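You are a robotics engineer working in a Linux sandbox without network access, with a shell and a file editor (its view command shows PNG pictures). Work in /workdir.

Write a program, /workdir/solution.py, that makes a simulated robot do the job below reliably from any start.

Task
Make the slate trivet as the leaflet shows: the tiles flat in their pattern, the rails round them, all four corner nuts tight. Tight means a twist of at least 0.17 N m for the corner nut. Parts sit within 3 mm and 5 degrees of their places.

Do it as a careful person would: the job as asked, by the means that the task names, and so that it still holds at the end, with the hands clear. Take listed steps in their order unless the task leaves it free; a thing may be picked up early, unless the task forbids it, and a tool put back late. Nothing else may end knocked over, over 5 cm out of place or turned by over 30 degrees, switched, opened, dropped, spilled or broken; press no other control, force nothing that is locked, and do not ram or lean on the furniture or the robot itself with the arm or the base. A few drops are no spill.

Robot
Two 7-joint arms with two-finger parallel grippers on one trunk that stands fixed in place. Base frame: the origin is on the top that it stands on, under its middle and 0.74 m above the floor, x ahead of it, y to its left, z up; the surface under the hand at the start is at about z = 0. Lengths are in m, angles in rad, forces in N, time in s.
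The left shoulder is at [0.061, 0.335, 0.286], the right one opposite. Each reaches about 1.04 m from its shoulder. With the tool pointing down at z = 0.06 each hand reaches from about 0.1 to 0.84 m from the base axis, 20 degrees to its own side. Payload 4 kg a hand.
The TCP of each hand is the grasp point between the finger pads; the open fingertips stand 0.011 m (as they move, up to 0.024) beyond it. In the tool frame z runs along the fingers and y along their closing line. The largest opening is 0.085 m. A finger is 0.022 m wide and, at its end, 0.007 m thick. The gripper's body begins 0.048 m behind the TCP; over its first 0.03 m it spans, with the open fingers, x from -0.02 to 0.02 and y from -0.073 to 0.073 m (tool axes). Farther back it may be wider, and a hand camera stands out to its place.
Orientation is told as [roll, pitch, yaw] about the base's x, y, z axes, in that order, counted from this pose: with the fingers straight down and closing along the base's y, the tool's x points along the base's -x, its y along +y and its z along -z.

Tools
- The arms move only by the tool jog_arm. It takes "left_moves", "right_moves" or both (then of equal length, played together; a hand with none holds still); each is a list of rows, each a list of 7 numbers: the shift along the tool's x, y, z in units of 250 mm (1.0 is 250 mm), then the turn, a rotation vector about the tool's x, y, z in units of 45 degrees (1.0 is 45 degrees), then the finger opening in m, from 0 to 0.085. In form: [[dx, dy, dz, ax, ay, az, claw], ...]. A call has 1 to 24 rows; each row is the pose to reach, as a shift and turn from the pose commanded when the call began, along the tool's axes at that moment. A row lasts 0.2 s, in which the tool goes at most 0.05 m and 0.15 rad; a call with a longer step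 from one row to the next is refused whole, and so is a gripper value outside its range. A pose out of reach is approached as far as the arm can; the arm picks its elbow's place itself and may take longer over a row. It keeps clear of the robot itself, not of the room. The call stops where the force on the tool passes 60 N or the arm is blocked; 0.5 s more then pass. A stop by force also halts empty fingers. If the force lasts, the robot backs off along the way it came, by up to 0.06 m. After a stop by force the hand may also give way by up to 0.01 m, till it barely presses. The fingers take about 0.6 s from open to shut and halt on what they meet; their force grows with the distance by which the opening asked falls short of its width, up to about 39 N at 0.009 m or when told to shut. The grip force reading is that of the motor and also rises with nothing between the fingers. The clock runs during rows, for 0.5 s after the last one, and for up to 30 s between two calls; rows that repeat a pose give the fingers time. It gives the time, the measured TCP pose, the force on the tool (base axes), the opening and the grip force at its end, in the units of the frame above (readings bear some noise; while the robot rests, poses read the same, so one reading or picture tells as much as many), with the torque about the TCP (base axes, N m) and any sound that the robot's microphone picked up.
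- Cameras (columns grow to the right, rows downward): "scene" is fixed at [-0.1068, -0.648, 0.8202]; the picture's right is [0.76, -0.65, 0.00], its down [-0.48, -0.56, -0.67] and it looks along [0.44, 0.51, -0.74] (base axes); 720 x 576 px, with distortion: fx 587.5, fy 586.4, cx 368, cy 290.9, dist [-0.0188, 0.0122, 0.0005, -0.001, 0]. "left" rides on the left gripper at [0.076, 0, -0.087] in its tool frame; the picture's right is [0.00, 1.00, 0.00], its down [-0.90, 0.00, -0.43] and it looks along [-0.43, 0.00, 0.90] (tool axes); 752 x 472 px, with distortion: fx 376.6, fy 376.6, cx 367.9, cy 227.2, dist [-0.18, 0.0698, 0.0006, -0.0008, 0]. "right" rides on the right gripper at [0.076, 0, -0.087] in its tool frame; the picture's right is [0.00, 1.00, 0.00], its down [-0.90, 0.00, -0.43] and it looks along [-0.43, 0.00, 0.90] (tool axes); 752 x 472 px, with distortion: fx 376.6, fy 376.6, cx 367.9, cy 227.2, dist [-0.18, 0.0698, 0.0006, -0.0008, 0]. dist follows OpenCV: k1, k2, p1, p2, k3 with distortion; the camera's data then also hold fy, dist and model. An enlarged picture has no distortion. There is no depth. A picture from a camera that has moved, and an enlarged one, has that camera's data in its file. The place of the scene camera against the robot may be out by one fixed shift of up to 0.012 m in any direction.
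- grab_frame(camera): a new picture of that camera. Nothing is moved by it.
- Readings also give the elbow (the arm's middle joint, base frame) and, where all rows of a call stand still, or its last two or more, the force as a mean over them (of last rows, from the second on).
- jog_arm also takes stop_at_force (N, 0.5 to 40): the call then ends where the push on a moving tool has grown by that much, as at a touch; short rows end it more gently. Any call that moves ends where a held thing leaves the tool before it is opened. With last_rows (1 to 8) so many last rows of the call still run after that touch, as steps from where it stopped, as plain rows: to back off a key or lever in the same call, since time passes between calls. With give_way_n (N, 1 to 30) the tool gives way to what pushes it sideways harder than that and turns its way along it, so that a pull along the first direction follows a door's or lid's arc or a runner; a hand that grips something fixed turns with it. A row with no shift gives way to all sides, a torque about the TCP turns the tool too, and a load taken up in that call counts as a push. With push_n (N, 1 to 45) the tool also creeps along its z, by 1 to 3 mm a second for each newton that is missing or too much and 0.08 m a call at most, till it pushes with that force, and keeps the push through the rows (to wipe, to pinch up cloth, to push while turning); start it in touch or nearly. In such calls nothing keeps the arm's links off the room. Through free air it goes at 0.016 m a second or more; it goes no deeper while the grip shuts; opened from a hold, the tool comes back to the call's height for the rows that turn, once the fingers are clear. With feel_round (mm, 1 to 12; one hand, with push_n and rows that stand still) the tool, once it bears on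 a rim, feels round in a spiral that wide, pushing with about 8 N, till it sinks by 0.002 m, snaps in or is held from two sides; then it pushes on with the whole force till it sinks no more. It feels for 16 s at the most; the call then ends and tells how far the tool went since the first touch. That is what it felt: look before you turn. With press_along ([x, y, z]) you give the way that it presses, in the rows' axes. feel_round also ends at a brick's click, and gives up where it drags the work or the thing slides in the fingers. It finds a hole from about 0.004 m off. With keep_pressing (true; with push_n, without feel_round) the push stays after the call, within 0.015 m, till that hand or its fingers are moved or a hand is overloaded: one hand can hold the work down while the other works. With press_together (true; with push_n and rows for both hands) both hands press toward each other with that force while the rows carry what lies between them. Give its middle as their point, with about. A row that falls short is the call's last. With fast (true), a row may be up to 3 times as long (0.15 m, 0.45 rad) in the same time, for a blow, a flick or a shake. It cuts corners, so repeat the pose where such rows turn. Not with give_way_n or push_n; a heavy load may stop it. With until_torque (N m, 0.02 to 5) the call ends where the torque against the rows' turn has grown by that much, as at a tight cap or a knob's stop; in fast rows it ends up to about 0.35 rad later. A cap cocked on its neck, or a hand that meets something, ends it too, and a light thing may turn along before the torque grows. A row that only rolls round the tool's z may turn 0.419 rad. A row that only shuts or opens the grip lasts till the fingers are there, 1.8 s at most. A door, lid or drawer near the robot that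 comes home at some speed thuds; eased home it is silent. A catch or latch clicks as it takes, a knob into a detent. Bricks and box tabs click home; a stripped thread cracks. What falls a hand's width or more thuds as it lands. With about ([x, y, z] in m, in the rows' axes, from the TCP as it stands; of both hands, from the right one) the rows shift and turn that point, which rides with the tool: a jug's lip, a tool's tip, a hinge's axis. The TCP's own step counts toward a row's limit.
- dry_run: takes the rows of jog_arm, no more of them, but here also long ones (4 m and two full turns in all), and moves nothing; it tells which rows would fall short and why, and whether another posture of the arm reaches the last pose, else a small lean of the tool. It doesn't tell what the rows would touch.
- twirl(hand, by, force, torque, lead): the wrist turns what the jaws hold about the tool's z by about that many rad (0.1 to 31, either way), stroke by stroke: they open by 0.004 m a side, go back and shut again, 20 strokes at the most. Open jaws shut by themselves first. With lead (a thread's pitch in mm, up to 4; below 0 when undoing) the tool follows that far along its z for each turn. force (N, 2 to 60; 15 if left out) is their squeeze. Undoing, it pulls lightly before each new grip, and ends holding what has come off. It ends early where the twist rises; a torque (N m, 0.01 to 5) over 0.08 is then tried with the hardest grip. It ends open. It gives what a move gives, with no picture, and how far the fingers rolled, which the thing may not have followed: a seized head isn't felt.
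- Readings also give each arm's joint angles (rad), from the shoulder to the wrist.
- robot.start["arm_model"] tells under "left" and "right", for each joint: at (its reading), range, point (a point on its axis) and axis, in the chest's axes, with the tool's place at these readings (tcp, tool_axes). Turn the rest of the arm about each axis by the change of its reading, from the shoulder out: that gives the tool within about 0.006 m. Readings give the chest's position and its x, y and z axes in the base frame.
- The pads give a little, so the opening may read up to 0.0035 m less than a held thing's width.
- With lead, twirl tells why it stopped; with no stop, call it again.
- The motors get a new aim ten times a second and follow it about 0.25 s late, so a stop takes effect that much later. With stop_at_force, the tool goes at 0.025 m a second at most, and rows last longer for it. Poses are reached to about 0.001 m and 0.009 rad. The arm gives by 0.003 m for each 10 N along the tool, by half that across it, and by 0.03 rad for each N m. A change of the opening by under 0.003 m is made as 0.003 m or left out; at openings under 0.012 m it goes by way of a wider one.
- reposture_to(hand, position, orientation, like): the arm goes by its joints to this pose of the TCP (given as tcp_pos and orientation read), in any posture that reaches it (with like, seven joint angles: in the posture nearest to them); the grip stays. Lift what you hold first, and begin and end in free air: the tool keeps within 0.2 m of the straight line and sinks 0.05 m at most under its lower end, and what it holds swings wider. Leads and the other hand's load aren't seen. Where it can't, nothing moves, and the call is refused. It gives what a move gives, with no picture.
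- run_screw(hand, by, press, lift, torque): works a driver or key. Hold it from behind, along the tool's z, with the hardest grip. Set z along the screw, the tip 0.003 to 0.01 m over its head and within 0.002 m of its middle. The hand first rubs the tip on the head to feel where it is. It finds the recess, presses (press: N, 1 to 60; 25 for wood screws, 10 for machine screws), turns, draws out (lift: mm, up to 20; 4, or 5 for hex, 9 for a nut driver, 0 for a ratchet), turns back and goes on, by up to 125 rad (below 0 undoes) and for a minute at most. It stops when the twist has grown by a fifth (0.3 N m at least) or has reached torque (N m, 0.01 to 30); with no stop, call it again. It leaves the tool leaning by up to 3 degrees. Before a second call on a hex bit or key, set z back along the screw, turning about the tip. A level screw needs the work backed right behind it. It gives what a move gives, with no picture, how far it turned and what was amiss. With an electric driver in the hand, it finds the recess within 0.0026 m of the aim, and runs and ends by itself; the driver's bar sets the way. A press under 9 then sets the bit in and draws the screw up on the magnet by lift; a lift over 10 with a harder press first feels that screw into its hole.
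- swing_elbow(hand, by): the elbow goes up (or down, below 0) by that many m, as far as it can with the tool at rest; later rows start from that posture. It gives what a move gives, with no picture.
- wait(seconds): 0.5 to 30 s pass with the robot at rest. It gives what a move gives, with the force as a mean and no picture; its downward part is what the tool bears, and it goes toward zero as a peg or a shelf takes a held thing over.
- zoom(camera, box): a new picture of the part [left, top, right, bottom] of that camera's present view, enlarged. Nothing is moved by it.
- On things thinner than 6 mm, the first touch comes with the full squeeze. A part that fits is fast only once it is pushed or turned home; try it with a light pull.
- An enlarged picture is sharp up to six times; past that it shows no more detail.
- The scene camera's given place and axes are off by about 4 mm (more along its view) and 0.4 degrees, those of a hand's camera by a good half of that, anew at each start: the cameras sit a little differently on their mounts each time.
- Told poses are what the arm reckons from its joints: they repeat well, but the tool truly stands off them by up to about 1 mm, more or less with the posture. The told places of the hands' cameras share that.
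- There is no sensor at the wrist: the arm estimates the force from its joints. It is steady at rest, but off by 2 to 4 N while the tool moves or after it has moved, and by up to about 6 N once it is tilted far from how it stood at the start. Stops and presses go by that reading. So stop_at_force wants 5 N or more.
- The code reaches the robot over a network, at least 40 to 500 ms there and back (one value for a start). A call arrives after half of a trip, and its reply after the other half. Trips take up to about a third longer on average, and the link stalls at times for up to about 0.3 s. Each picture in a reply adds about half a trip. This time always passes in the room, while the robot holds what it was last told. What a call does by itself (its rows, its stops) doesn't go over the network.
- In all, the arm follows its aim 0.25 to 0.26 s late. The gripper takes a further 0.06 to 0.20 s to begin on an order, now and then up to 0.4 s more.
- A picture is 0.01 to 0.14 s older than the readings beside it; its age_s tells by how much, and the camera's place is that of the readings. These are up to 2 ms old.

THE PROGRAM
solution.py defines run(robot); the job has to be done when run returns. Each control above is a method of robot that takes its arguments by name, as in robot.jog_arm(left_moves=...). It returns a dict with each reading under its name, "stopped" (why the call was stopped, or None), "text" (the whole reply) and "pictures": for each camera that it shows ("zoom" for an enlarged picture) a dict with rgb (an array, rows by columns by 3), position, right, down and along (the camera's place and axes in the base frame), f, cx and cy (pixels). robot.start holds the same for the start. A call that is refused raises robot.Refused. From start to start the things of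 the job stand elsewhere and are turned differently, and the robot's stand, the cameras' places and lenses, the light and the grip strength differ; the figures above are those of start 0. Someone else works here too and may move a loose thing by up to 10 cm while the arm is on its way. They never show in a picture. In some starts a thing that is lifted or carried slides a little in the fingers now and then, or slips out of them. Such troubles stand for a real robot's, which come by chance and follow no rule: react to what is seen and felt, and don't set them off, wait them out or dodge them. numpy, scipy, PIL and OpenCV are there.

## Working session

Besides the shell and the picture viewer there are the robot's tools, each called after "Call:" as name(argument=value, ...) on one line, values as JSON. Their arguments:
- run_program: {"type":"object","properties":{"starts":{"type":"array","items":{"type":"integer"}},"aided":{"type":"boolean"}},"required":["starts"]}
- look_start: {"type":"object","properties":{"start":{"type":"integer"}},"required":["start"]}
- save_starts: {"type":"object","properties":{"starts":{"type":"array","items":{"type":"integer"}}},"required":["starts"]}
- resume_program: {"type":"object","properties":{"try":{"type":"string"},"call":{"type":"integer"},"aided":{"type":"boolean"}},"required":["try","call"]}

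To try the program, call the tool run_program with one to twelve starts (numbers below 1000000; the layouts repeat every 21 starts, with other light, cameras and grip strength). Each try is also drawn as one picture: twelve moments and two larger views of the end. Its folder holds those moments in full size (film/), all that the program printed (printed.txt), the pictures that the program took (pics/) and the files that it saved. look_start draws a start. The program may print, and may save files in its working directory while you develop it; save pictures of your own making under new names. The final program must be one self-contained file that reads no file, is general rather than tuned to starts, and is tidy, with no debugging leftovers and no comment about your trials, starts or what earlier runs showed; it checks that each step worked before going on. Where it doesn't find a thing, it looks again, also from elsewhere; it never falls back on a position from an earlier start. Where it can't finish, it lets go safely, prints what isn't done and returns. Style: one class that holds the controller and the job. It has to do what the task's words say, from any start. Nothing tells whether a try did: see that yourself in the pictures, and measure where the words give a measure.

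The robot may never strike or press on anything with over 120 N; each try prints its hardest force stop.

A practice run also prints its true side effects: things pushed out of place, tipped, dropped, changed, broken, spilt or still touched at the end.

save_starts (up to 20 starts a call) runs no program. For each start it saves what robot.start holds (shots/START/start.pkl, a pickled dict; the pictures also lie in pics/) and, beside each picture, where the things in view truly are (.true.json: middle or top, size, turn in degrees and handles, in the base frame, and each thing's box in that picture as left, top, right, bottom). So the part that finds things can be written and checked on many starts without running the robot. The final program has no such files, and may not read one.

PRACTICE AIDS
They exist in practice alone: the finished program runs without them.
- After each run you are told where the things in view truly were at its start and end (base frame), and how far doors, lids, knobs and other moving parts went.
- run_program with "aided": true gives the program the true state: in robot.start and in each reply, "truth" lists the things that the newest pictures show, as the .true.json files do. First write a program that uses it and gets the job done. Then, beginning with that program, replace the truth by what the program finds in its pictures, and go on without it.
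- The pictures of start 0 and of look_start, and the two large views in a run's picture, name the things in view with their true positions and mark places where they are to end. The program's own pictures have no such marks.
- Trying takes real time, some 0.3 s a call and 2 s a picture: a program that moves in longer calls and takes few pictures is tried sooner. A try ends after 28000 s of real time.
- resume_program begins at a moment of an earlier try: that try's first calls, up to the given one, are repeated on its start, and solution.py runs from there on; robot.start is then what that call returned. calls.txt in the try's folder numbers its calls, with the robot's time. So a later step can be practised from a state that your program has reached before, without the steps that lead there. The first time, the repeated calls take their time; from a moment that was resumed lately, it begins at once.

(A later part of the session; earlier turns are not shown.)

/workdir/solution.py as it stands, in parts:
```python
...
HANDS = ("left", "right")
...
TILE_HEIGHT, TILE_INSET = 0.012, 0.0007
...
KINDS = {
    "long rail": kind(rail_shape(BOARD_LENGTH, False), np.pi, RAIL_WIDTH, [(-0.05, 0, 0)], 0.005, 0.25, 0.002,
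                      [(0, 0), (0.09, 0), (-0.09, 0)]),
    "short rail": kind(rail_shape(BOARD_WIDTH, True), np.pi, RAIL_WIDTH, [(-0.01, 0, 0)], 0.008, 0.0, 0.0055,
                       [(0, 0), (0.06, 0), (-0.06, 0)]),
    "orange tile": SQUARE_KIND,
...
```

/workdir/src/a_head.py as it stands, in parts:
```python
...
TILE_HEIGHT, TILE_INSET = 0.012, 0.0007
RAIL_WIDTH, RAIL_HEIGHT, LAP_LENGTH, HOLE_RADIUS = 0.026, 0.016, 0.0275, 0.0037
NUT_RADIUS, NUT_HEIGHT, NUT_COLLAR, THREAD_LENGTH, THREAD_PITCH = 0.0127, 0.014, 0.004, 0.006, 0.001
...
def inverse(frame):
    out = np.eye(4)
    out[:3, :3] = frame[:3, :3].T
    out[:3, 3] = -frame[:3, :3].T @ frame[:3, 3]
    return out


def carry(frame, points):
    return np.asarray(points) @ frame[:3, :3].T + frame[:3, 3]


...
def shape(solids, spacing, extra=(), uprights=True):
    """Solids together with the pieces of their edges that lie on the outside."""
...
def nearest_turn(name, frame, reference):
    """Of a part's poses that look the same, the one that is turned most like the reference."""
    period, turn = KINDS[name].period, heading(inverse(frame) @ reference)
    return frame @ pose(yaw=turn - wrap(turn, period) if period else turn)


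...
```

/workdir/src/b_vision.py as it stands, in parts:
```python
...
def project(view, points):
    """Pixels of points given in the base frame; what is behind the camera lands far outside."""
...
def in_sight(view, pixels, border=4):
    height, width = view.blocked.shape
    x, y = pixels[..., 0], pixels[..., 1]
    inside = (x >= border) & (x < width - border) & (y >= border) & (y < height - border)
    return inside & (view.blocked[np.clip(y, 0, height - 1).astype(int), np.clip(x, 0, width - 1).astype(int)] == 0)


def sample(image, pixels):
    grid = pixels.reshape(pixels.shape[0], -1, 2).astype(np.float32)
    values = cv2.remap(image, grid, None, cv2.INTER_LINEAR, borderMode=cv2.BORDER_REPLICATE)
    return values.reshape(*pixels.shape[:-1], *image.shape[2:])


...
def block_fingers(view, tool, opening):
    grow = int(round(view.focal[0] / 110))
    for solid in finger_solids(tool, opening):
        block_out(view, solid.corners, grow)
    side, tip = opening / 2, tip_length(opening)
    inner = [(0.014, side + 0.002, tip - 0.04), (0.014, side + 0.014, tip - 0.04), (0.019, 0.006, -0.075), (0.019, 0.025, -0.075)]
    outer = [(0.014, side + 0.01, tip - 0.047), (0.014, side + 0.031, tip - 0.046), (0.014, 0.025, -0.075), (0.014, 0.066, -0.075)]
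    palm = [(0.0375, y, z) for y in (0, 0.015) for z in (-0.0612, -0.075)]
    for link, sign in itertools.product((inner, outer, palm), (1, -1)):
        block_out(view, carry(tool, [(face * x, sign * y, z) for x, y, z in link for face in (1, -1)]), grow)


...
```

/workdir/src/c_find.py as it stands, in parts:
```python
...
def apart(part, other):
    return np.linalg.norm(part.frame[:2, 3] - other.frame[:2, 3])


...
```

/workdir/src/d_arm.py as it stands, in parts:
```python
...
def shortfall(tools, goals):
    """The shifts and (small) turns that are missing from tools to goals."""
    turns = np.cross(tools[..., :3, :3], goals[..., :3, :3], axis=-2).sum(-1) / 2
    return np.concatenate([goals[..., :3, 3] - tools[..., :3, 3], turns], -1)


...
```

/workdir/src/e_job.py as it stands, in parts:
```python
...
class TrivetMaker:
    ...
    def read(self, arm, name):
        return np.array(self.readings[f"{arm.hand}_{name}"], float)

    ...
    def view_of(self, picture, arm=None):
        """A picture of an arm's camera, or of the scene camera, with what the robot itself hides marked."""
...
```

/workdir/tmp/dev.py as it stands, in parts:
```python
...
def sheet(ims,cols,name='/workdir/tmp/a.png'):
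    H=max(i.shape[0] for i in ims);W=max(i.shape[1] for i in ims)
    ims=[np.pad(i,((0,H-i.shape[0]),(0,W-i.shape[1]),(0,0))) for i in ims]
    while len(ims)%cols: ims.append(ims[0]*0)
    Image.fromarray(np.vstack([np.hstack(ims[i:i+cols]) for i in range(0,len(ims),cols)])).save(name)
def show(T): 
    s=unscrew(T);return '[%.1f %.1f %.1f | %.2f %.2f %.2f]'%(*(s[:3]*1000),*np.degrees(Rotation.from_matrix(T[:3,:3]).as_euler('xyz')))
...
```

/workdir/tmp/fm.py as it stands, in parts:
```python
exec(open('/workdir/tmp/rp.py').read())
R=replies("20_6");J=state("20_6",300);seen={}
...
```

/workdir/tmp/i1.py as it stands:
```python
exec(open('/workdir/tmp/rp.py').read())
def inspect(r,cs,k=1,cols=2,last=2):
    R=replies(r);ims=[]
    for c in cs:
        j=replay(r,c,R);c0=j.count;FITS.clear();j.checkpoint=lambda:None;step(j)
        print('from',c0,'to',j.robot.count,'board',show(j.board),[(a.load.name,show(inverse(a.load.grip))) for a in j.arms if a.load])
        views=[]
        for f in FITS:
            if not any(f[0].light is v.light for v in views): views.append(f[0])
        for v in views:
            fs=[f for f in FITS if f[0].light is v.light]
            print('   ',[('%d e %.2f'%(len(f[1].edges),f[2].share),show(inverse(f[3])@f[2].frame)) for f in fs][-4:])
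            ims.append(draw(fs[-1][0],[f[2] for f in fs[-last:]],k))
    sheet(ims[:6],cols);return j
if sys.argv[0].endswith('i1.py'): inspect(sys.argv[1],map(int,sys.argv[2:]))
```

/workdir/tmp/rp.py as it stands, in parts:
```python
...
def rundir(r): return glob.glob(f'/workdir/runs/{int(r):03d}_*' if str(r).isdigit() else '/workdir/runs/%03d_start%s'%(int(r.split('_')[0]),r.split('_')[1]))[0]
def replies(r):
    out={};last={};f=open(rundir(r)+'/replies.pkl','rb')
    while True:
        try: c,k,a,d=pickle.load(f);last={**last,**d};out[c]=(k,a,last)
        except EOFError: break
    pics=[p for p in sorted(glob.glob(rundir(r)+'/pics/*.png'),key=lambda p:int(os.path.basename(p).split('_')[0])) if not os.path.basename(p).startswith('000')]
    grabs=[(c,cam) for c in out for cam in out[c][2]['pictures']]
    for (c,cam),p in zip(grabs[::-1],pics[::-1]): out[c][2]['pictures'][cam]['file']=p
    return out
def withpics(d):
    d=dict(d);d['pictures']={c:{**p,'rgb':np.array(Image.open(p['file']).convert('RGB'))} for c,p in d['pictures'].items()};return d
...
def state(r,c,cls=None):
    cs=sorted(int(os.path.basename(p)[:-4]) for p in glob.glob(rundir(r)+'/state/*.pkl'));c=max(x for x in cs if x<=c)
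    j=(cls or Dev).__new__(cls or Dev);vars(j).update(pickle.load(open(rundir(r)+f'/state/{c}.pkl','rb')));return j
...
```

View /workdir/tmp/a.png

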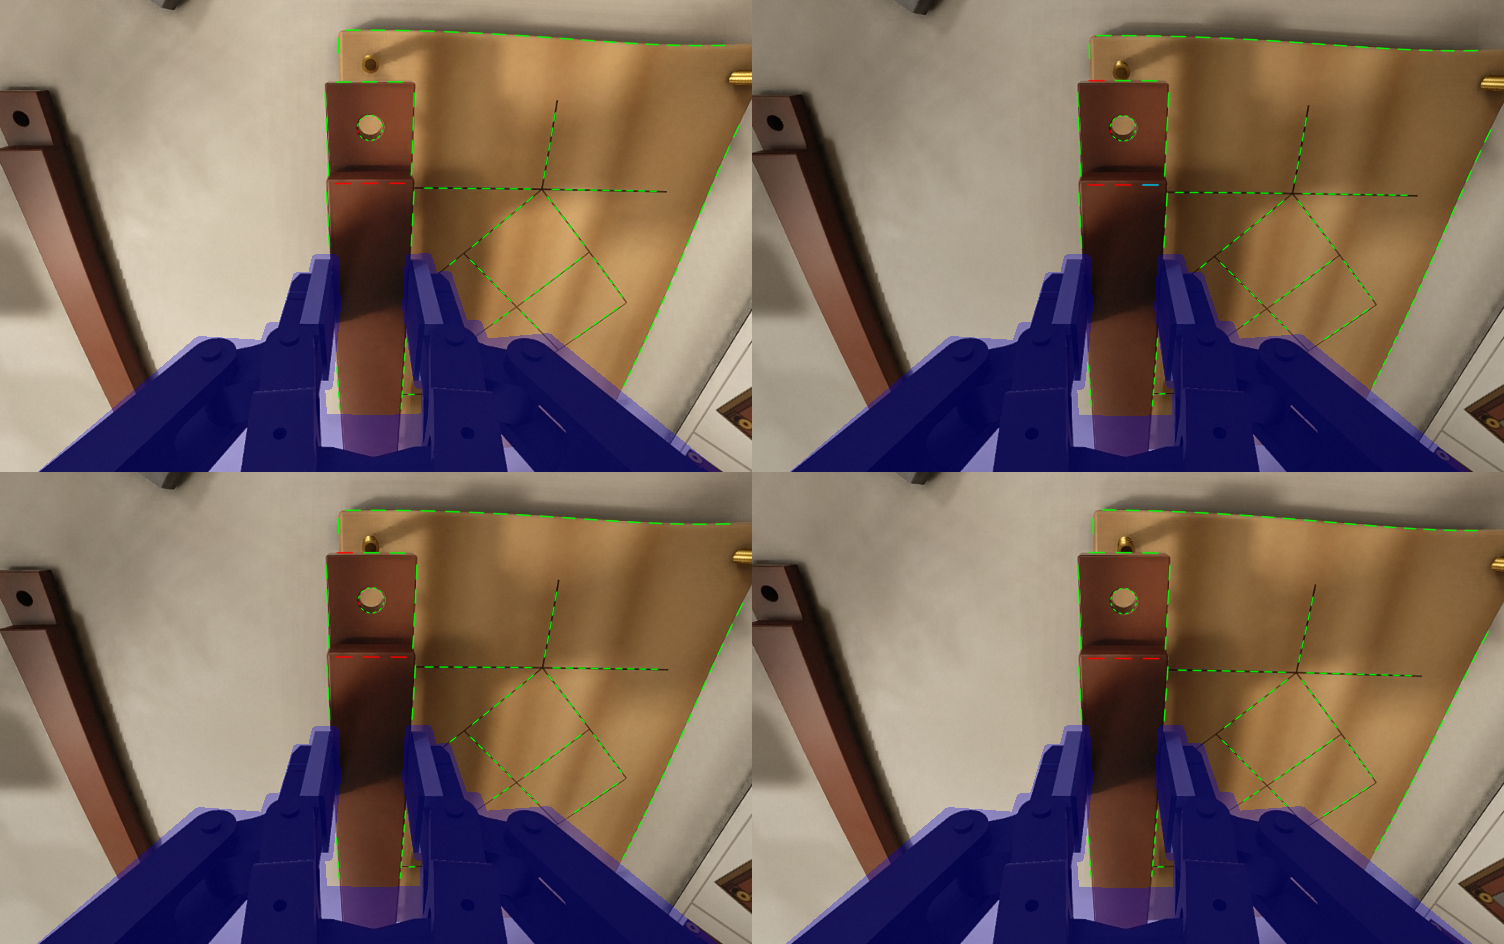

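```bash
cd /workdir; sed -i 's/for z in (-0.0612, -0.075)\]/for z in (-0.0638, -0.075)]/' src/b_vision.py; sed -i 's/0.026, 0.016, 0.0275, 0.0037/0.026, 0.016, 0.0265, 0.0037/' src/a_head.py; python tmp/i1.py 20_3 43 51 86 456 470
```

```text
mishap the right hand fell short of its aim
from 43 to 46 board [436.9 22.3 20.1 | 0.29 0.02 89.46] [('long rail', '[-68.5 -0.4 28.3 | 179.99 -0.42 -0.19]')]
    [('208 e 0.67', '[0.7 -0.0 0.1 | -0.00 -0.00 -0.02]'), ('208 e 0.98', '[-6.0 -0.6 -0.6 | -0.00 -0.41 -0.19]'), ('208 e 0.98', '[-0.0 -0.0 0.0 | -0.00 -0.02 -0.00]'), ('306 e 1.00', '[-0.3 0.2 0.1 | 0.29 0.02 -0.01]')]
mishap the right hand fell short of its aim
from 51 to 54 board [436.7 22.2 19.9 | 0.33 0.01 89.45] [('long rail', '[-67.9 -0.6 29.9 | 179.97 1.21 0.02]')]
    [('208 e 0.72', '[-0.0 0.0 0.1 | 0.00 -0.01 -0.01]'), ('208 e 0.95', '[-2.3 0.1 -0.6 | -0.03 0.28 0.04]'), ('208 e 0.95', '[0.0 0.0 -0.0 | -0.01 0.00 0.00]'), ('306 e 1.00', '[-0.1 0.2 -0.1 | 0.33 0.01 -0.02]')]
from 86 to 91 board [436.7 21.9 19.8 | 0.27 -0.04 89.44] [('long rail', '[-50.2 0.0 29.4 | 180.00 0.00 -0.00]')]
    [('60 e 0.58', '[0.5 -6.2 0.3 | -0.00 0.00 -0.00]'), ('60 e 0.47', '[2.0 2.1 -0.1 | -0.00 0.00 0.00]'), ('60 e 0.38', '[2.7 -2.4 0.1 | 0.00 0.00 0.00]'), ('208 e 1.00', '[0.1 -0.0 -0.3 | -0.00 -0.00 -0.00]')]
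from 456 to 461 board [438.0 22.4 18.9 | 0.10 0.06 89.68] [('short rail', '[-10.5 0.0 32.4 | 180.00 0.00 -0.00]')]
    [('60 e 0.17', '[-4.1 -3.8 0.1 | 0.00 -0.00 -0.00]'), ('60 e 0.33', '[-4.0 0.8 0.0 | -0.00 -0.00 0.00]'), ('60 e 0.50', '[-0.5 -0.8 -0.0 | 0.00 0.00 0.00]'), ('160 e 0.98', '[0.0 0.0 0.1 | -0.00 -0.00 -0.00]')]
from 470 to 478 board [437.1 22.5 19.9 | 0.10 -0.08 89.57] []
    [('60 e 0.38', '[1.3 -0.1 -0.0 | 0.00 0.00 0.00]'), ('60 e 0.35', '[1.6 1.1 -0.0 | -0.00 0.00 0.00]'), ('60 e 0.88', '[-6.8 0.2 0.0 | 0.00 -0.00 0.00]'), ('60 e 0.71', '[-1.9 2.7 0.0 | -0.00 -0.00 -0.00]')]
    [('60 e 1.00', '[-2.9 0.7 0.1 | -0.00 -0.00 -0.00]'), ('60 e 1.00', '[0.5 -1.1 -0.1 | -0.00 -0.00 0.00]')]
    [('60 e 0.67', '[3.7 3.5 0.1 | -0.00 0.00 -0.00]'), ('60 e 0.59', '[-1.3 -2.9 -0.1 | 0.00 -0.00 -0.00]'), ('60 e 0.61', '[3.5 1.1 0.1 | 0.00 0.00 0.00]'), ('60 e 0.67', '[2.7 -2.1 0.1 | 0.00 -0.00 0.00]')]
    [('160 e 0.99', '[-4.6 -0.4 -0.5 | 0.00 -0.00 1.35]'), ('60 e 0.50', '[0.9 -6.6 -0.2 | 0.00 0.00 -0.00]'), ('60 e 0.47', '[7.1 0.7 -0.0 | 0.00 0.00 0.00]')]
```

View /workdir/tmp/a.png

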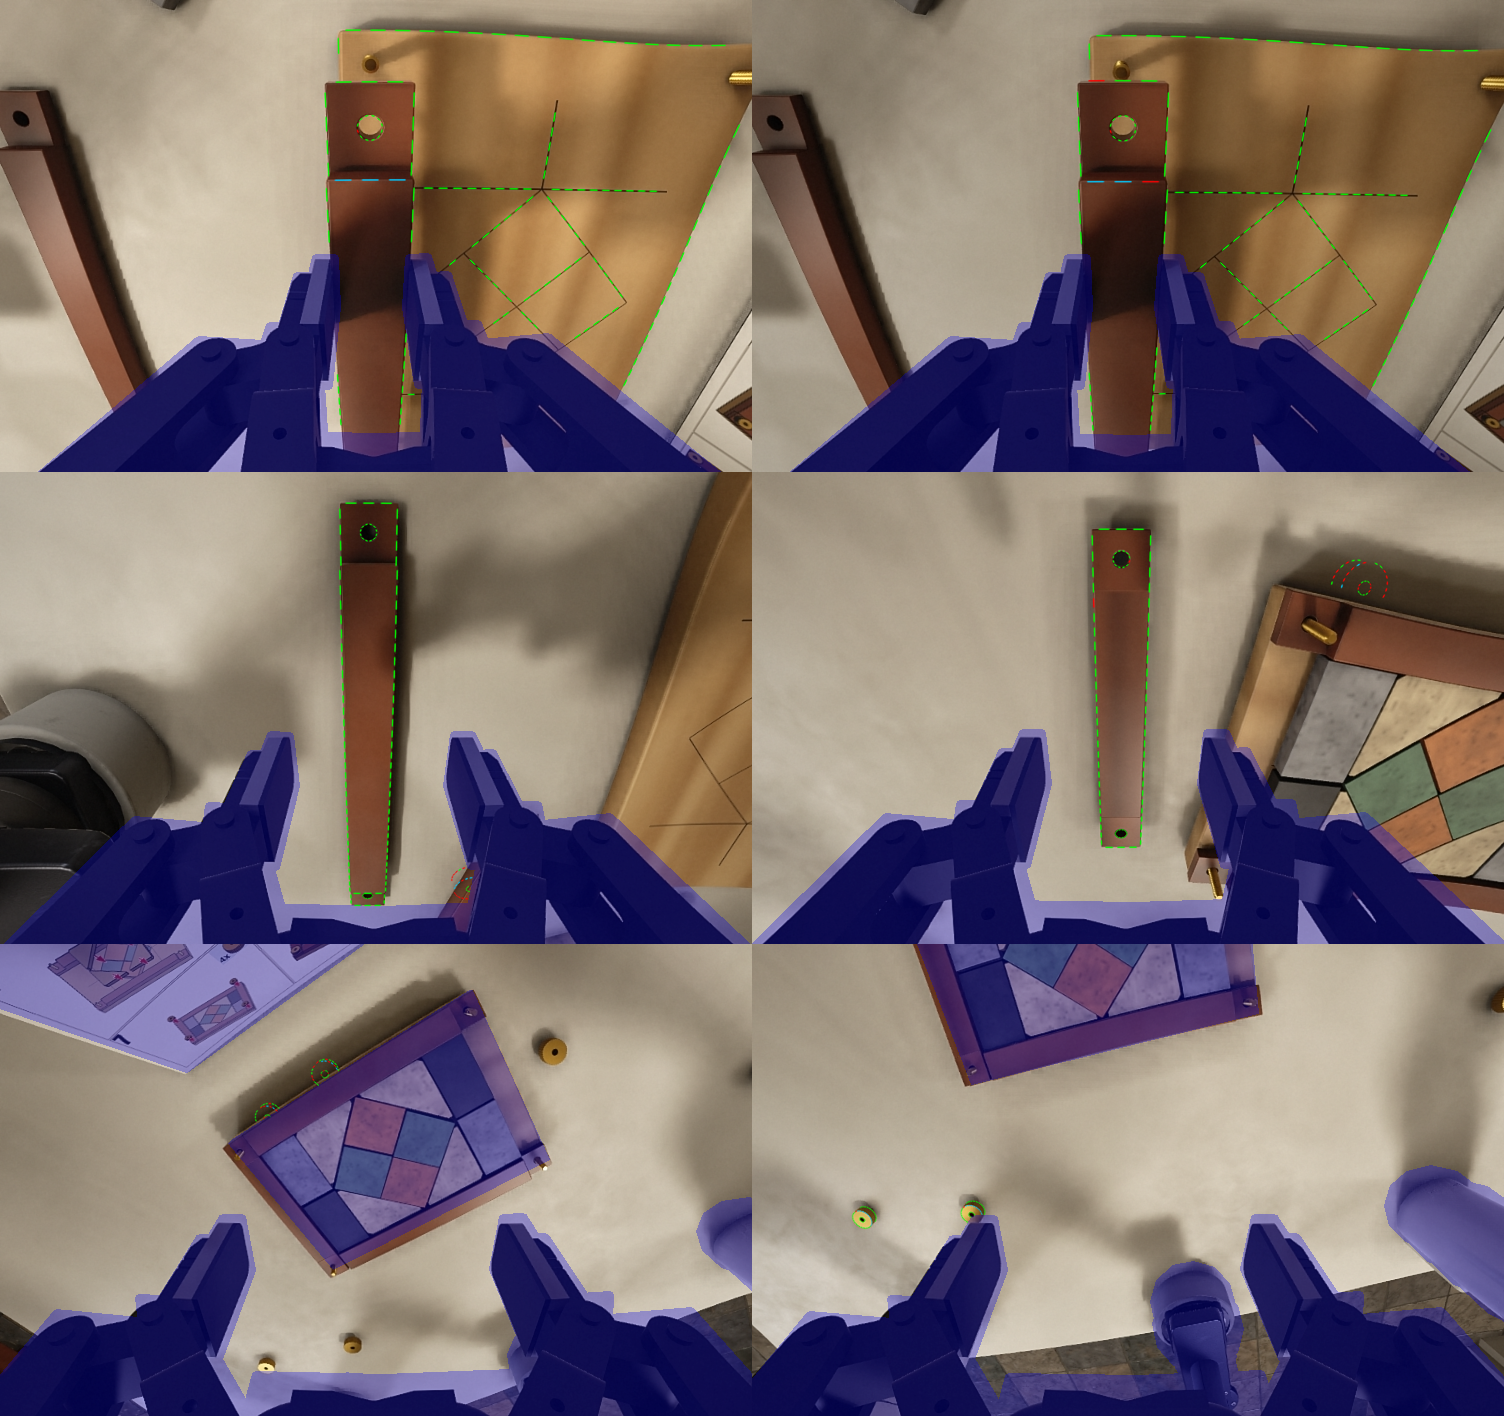

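```bash
cd /workdir; sed -i 's/for z in (-0.0638, -0.075)\]/for z in (-0.0646, -0.075)]/' src/b_vision.py; cat > tmp/dr.py <<'E'
exec(open('/workdir/tmp/rp.py').read())
def drags(r,a,b):
    R=replies(r)
    for c in sorted(int(os.path.basename(p)[:-4]) for p in glob.glob(rundir(r)+'/state/*.pkl')):
        if not a<=c<=b: continue
        j=state(r,c);seats=next(seats for seats in ([s for s in st if not s.done] for st in j.steps) if seats)
        for p in filter(j.on_board,j.loose):
            loc=inverse(j.board)@p.frame;seat=min(seats,key=lambda s:apart(s,Item(frame=loc)));loc=nearest_turn(p.name,loc,seat.frame)
            m=-shortfall(loc,seat.frame);print(c,p.name,'seat',np.round(1000*seat.frame[:2,3]),'off %.1f %.1f z %.1f yaw %.1f'%(*1000*m[:3],np.degrees(m[5])),'drags',getattr(p,'drags',0),'board',show(j.board))
if sys.argv[0].endswith('dr.py'): drags(sys.argv[1],int(sys.argv[2]),int(sys.argv[3]))
E
python tmp/dr.py 20_3 0 700; python tmp/dr.py 20_6 0 700
```

```text
135 orange tile seat [ -0. -35.] off -0.2 3.6 z 0.0 yaw -0.3 drags 0 board [437.2 22.8 19.7 | -0.03 -0.19 89.39]
142 orange tile seat [ 0. 35.] off 0.9 0.4 z 0.3 yaw -0.8 drags 1 board [437.3 22.4 19.3 | -0.09 0.06 89.54]
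160 orange tile seat [ -0. -35.] off -7.6 6.3 z -0.0 yaw -0.6 drags 0 board [436.9 22.8 19.8 | -0.09 -0.01 89.42]
167 orange tile seat [ -0. -35.] off -0.4 -0.9 z -0.0 yaw -0.8 drags 1 board [437.2 22.6 20.0 | 0.07 0.07 89.44]
174 orange tile seat [ -0. -35.] off -0.1 -0.9 z -0.0 yaw -0.6 drags 2 board [437.1 22.6 19.9 | -0.00 -0.25 89.36]
198 green tile seat [35.  0.] off 14.2 12.0 z -0.0 yaw 0.0 drags 0 board [437.7 22.0 19.9 | -0.23 0.07 89.76]
220 green tile seat [-35.   0.] off -12.9 11.5 z 0.0 yaw -0.2 drags 0 board [438.0 22.4 19.8 | 0.11 0.00 89.65]
227 green tile seat [-35.   0.] off 0.1 1.1 z 0.1 yaw -0.2 drags 1 board [437.7 22.2 19.9 | -0.00 -0.02 89.66]
234 green tile seat [-35.   0.] off -0.8 -1.1 z 0.4 yaw -0.2 drags 2 board [437.6 22.3 19.8 | -0.00 0.09 89.65]
254 beige tile seat [47. 47.] off 44.0 -16.4 z 0.1 yaw -0.2 drags 0 board [437.7 22.0 20.1 | -0.14 0.06 89.76]
276 beige tile seat [ 47. -47.] off 43.7 17.8 z 0.1 yaw -0.2 drags 0 board [437.8 22.2 20.2 | 0.07 0.24 89.69]
283 beige tile seat [ 47. -47.] off 0.7 -0.6 z -0.1 yaw -0.0 drags 1 board [437.7 22.2 19.9 | -0.06 0.18 89.56]
289 beige tile seat [ 47. -47.] off 0.5 -0.5 z -0.1 yaw -0.0 drags 2 board [437.8 22.2 19.9 | -0.06 0.16 89.53]
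308 beige tile seat [-47. -47.] off -39.2 17.9 z 0.1 yaw -0.3 drags 0 board [437.9 22.1 19.9 | -0.01 -0.05 89.75]
315 beige tile seat [-47. -47.] off 0.9 -0.3 z 0.1 yaw -0.3 drags 1 board [438.0 22.0 19.9 | -0.04 0.03 89.82]
334 beige tile seat [-47.  47.] off -42.2 -17.2 z 0.1 yaw 0.3 drags 0 board [437.9 22.3 19.4 | -0.05 0.20 89.72]
353 black tile seat [-90. -36.] off -18.1 3.8 z 0.0 yaw -0.2 drags 0 board [438.0 22.4 19.1 | -0.01 0.14 89.78]
360 black tile seat [-90. -36.] off -1.9 0.2 z 0.2 yaw 0.7 drags 1 board [437.3 22.7 19.2 | -0.04 0.06 89.84]
366 black tile seat [-90. -36.] off -1.2 -0.0 z 0.4 yaw 0.5 drags 2 board [437.8 22.5 18.9 | -0.05 0.11 89.88]
385 black tile seat [90. 36.] off 20.3 -2.7 z 0.1 yaw -0.4 drags 0 board [436.9 22.5 19.8 | -0.04 0.09 89.59]
392 black tile seat [90. 36.] off 0.8 -0.0 z -0.2 yaw -0.2 drags 1 board [436.8 22.0 19.7 | 0.10 0.01 89.61]
399 black tile seat [90. 36.] off 0.7 -1.3 z -0.3 yaw -0.3 drags 2 board [436.9 22.2 19.8 | 0.08 -0.00 89.62]
418 grey tile seat [ 90. -35.] off 18.5 1.3 z -0.0 yaw -0.1 drags 0 board [436.8 22.8 19.9 | 0.18 -0.06 89.46]
425 grey tile seat [ 90. -35.] off 1.7 -0.5 z 0.2 yaw -0.5 drags 1 board [436.8 22.5 19.4 | 0.09 0.11 89.59]
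431 grey tile seat [ 90. -35.] off 1.3 -0.5 z 0.4 yaw -0.3 drags 2 board [436.6 22.5 19.2 | 0.06 0.03 89.48]
449 grey tile seat [-90.  35.] off -16.4 0.1 z 0.0 yaw -0.3 drags 0 board [438.1 22.4 19.7 | 0.07 0.10 89.66]
75 orange tile seat [ -0. -35.] off -0.3 1.5 z 0.1 yaw -0.7 drags 0 board [447.7 21.3 19.5 | -0.20 -0.21 88.40]
82 orange tile seat [ 0. 35.] off 0.6 0.5 z 0.4 yaw -0.9 drags 1 board [447.4 21.4 19.4 | 0.09 -0.02 88.56]
102 orange tile seat [ -0. -35.] off -8.3 6.8 z 0.1 yaw -0.2 drags 0 board [447.0 21.4 19.4 | -0.33 -0.02 88.38]
109 orange tile seat [ -0. -35.] off -1.1 -0.1 z -0.1 yaw -0.4 drags 1 board [447.3 21.4 19.7 | -0.21 -0.00 88.34]
128 green tile seat [-35.   0.] off -14.9 -12.0 z 0.2 yaw -0.4 drags 0 board [448.0 21.1 19.5 | -0.12 -0.21 88.22]
148 green tile seat [35.  0.] off 13.7 10.7 z 0.2 yaw -0.7 drags 0 board [447.6 21.1 19.3 | -0.01 0.01 88.34]
155 green tile seat [35.  0.] off 0.6 -0.6 z 0.5 yaw -0.6 drags 1 board [447.4 21.0 19.1 | 0.07 0.08 88.26]
176 beige tile seat [ 47. -47.] off 42.7 17.1 z 0.1 yaw -0.3 drags 0 board [447.4 20.9 19.1 | -0.11 0.01 88.57]
197 beige tile seat [-47. -47.] off -42.1 15.6 z 0.2 yaw 0.2 drags 0 board [447.9 21.5 19.5 | -0.06 -0.17 88.23]
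220 beige tile seat [47. 47.] off 42.1 -16.5 z 0.0 yaw -0.4 drags 0 board [446.5 21.0 19.5 | 0.06 0.02 88.30]
248 beige tile seat [-47.  47.] off -33.4 -15.9 z 0.3 yaw -0.4 drags 0 board [447.7 21.3 18.7 | -0.04 -0.19 88.34]
268 black tile seat [-90. -36.] off -19.0 1.8 z -0.0 yaw -0.8 drags 0 board [447.2 21.6 18.9 | -0.20 -0.08 88.25]
275 black tile seat [-90. -36.] off -1.3 0.2 z -0.2 yaw -0.9 drags 1 board [447.4 21.2 19.4 | 0.18 0.16 88.47]
282 black tile seat [-90. -36.] off -0.8 0.1 z -0.3 yaw -0.8 drags 2 board [447.5 21.3 19.4 | 0.18 0.16 88.41]
302 black tile seat [90. 36.] off 18.7 -3.4 z 0.1 yaw -0.0 drags 0 board [447.5 21.4 20.1 | -0.24 0.05 88.42]
309 black tile seat [90. 36.] off 2.7 -1.1 z 0.2 yaw 1.7 drags 1 board [446.9 21.2 20.3 | -0.10 -0.09 88.82]
315 black tile seat [90. 36.] off 2.5 -0.8 z 0.3 yaw 1.8 drags 2 board [446.9 21.2 20.1 | -0.15 -0.06 88.73]
321 black tile seat [90. 36.] off 2.4 -0.3 z 0.5 yaw 2.1 drags 3 board [447.3 21.2 20.0 | -0.21 0.03 88.37]
343 grey tile seat [ 90. -35.] off 16.1 0.8 z -0.0 yaw -0.4 drags 0 board [447.2 21.5 19.9 | -0.03 -0.20 88.47]
350 grey tile seat [ 90. -35.] off -1.3 0.0 z 0.0 yaw -0.4 drags 1 board [447.0 21.1 19.6 | -0.13 -0.05 88.49]
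370 grey tile seat [-90.  35.] off -17.7 -0.0 z 0.0 yaw -0.2 drags 0 board [447.1 21.0 19.2 | -0.12 0.05 88.36]
377 grey tile seat [-90.  35.] off -3.7 -0.9 z 0.0 yaw 2.4 drags 1 board [447.5 21.2 19.3 | 0.01 0.07 88.43]
384 grey tile seat [-90.  35.] off -1.0 0.1 z 0.2 yaw 2.3 drags 2 board [447.8 21.1 19.4 | 0.08 0.08 88.46]
```

```bash
cd /workdir; cat > tmp/i2.py <<'E'
exec(open('/workdir/tmp/rp.py').read())
# top-down rectified view of the board for given grab calls, with nominal seats
def topdown(r,c,R,z=TILE_HEIGHT,k=2.6):
    j=state(r,c);d=withpics(R[c][2]);h=list(d['pictures'])[0];j.readings.update(d);arm=j.arms[HANDS.index(h)]
    v=j.view_of(d['pictures'][h],arm);B=j.board
    xs=np.arange(-145,145,1/k)/1000;ys=-np.arange(-103,103,1/k)/1000
    P=carry(B,np.dstack(np.meshgrid(xs,ys,[z])));px=project(v,P)
    im=(255*(sample(v.rgb,px).clip(0,255)/255)**.7).astype(np.uint8);im[~in_sight(v,px,0)]//=3
    for s in j.seats:
        if s.name.endswith('tile'):
            o=carry(s.frame,np.c_[KINDS[s.name].shape.outline,np.zeros(len(KINDS[s.name].shape.outline))])[:,:2]*1000
            cv2.polylines(im,[(np.c_[(o[:,0]+145)*k,(103-o[:,1])*k]*16).astype(np.int32)],True,(0,255,255),1,cv2.LINE_AA,4)
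    cv2.putText(im,str(c),(5,20),0,.7,(255,0,0),2);return im
if sys.argv[0].endswith('i2.py'):
    R=replies(sys.argv[1]);sheet([topdown(sys.argv[1],int(c),R) for c in sys.argv[2:]],2)
E
python tmp/i2.py 20_6 302 309 321 328 377 391; python tmp/rp.py 20_6 302 328 | cut -c1-170
```

```text
302 424.0 grab r 0  [416.6 130.6 113.7 | -0.00 -0.29 -1.32] op 0.0481 gf 0 F [ 0.9 -0.7 -0.4] Tz -0.15  ['342_right.png']
303 425.2 jog_ r 2  [417.8 131.3 64.5 | -0.00 -0.29 -1.32] op 0.0140 gf 0 F [ 0.   0.6 -0.2] Tz -0.15  
304 426.6 jog_ r 3 {'stop_at_force': 6} [417.9 131.8 56.2 | -0.00 -0.29 -1.32] op 0.0140 gf 0 F [-0.2 -1.2  4.8] Tz -0.32 stopped in row 3 (right hand): the force on the 
305 428.0 jog_ r 4  [414.9 113.7 56.0 | 0.11 -0.40 -1.38] op 0.0140 gf 0 F [0.8 0.9 4.2] Tz -0.26  
306 428.8 jog_ r 1  [414.6 113.2 56.1 | 0.11 -0.40 -1.38] op 0.0140 gf 0 F [0.7 1.2 4.3] Tz -0.30  
307 429.5 jog_ r 1  [414.2 112.8 56.5 | -0.00 -0.52 -1.38] op 0.0140 gf 0 F [1.1 0.3 4.4] Tz -0.29  
308 430.5 jog_ r 2  [447.0 111.7 94.4 | 0.11 0.40 -1.26] op 0.0140 gf 0 F [-1.6 -0.1  0.4] Tz -0.19  
309 430.5 grab r 0  [447.0 111.7 94.4 | 0.11 0.40 -1.26] op 0.0140 gf 0 F [-1.6 -0.1  0.4] Tz -0.19  ['349_right.png']
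310 431.8 jog_ r 2  [414.4 115.0 64.8 | 0.00 0.29 -1.32] op 0.0140 gf 0 F [ 1.4 -0.5 -0.8] Tz -0.29  
311 433.2 jog_ r 3 {'stop_at_force': 6} [414.4 115.3 56.0 | 0.00 0.29 -1.32] op 0.0140 gf 0 F [0.  0.7 1.8] Tz 0.01 stopped in row 3 (right hand): the force on the tool c
312 434.2 jog_ r 2  [413.9 113.5 55.9 | 0.11 0.11 -1.32] op 0.0140 gf 0 F [1.7 1.4 4.6] Tz -0.03  
313 435.0 jog_ r 1  [413.5 112.4 56.1 | 0.17 0.11 -1.32] op 0.0140 gf 0 F [1.8 1.3 3.9] Tz 0.06  
314 435.9 jog_ r 2  [447.3 110.2 95.6 | -0.00 0.52 -1.43] op 0.0140 gf 0 F [ 0.   0.  -1.3] Tz -0.06  
315 435.9 grab r 0  [447.3 110.2 95.6 | -0.00 0.52 -1.43] op 0.0140 gf 0 F [ 0.   0.  -1.3] Tz -0.06  ['356_right.png']
316 437.2 jog_ r 2  [413.4 115.3 65.1 | -0.17 -0.40 -1.49] op 0.0140 gf 0 F [ 0.3 -0.1  1.3] Tz -0.14  
317 438.6 jog_ r 3 {'stop_at_force': 6} [413.2 115.6 56.3 | -0.23 -0.29 -1.49] op 0.0140 gf 0 F [0.6 0.3 1. ] Tz -0.11 stopped in row 3 (right hand): the force on the too
318 439.6 jog_ r 2  [412.9 114.1 56.1 | 0.00 -0.40 -1.38] op 0.0140 gf 0 F [1.6 2.8 3. ] Tz -0.10  
319 440.4 jog_ r 1  [412.7 112.9 56.1 | 0.00 -0.40 -1.49] op 0.0140 gf 0 F [2.3 2.3 3.9] Tz -0.08  
320 441.4 jog_ r 2  [447.2 109.9 95.1 | 0.00 0.29 -1.38] op 0.0140 gf 0 F [ 0.   0.4 -0.3] Tz -0.21  
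321 441.4 grab r 0  [447.2 109.9 95.1 | 0.00 0.29 -1.38] op 0.0140 gf 0 F [ 0.   0.4 -0.3] Tz -0.21  ['362_right.png']
322 442.6 jog_ r 2  [414.1 115.6 65.3 | -0.00 0.06 -1.38] op 0.0140 gf 0 F [ 0.1 -0.4  2.2] Tz -0.21  
323 444.1 jog_ r 3 {'stop_at_force': 6} [413.9 115.9 55.8 | 0.00 0.23 -1.49] op 0.0140 gf 0 F [-0.7 -0.2  1.3] Tz -0.16 stopped in row 3 (right hand): the force on the to
324 445.1 jog_ r 2  [414.1 114.6 56.3 | 0.17 0.11 -1.43] op 0.0140 gf 0 F [0.6 1.2 3.6] Tz -0.22  
325 445.9 jog_ r 1  [413.9 113.0 56.0 | 0.17 0.00 -1.43] op 0.0140 gf 0 F [0.4 1.4 3.9] Tz -0.22  
326 446.6 jog_ r 1  [413.8 113.1 56.0 | 0.23 0.00 -1.49] op 0.0137 gf 0 F [0.8 0.7 3.8] Tz -0.23  
327 447.6 jog_ r 2  [448.3 110.6 94.4 | 0.11 0.29 -1.38] op 0.0140 gf 0 F [ 0.9 -0.1 -0.9] Tz -0.03  
328 447.6 grab r 0  [448.3 110.6 94.4 | 0.11 0.29 -1.38] op 0.0140 gf 0 F [ 0.9 -0.1 -0.9] Tz -0.03  ['369_right.png']
```

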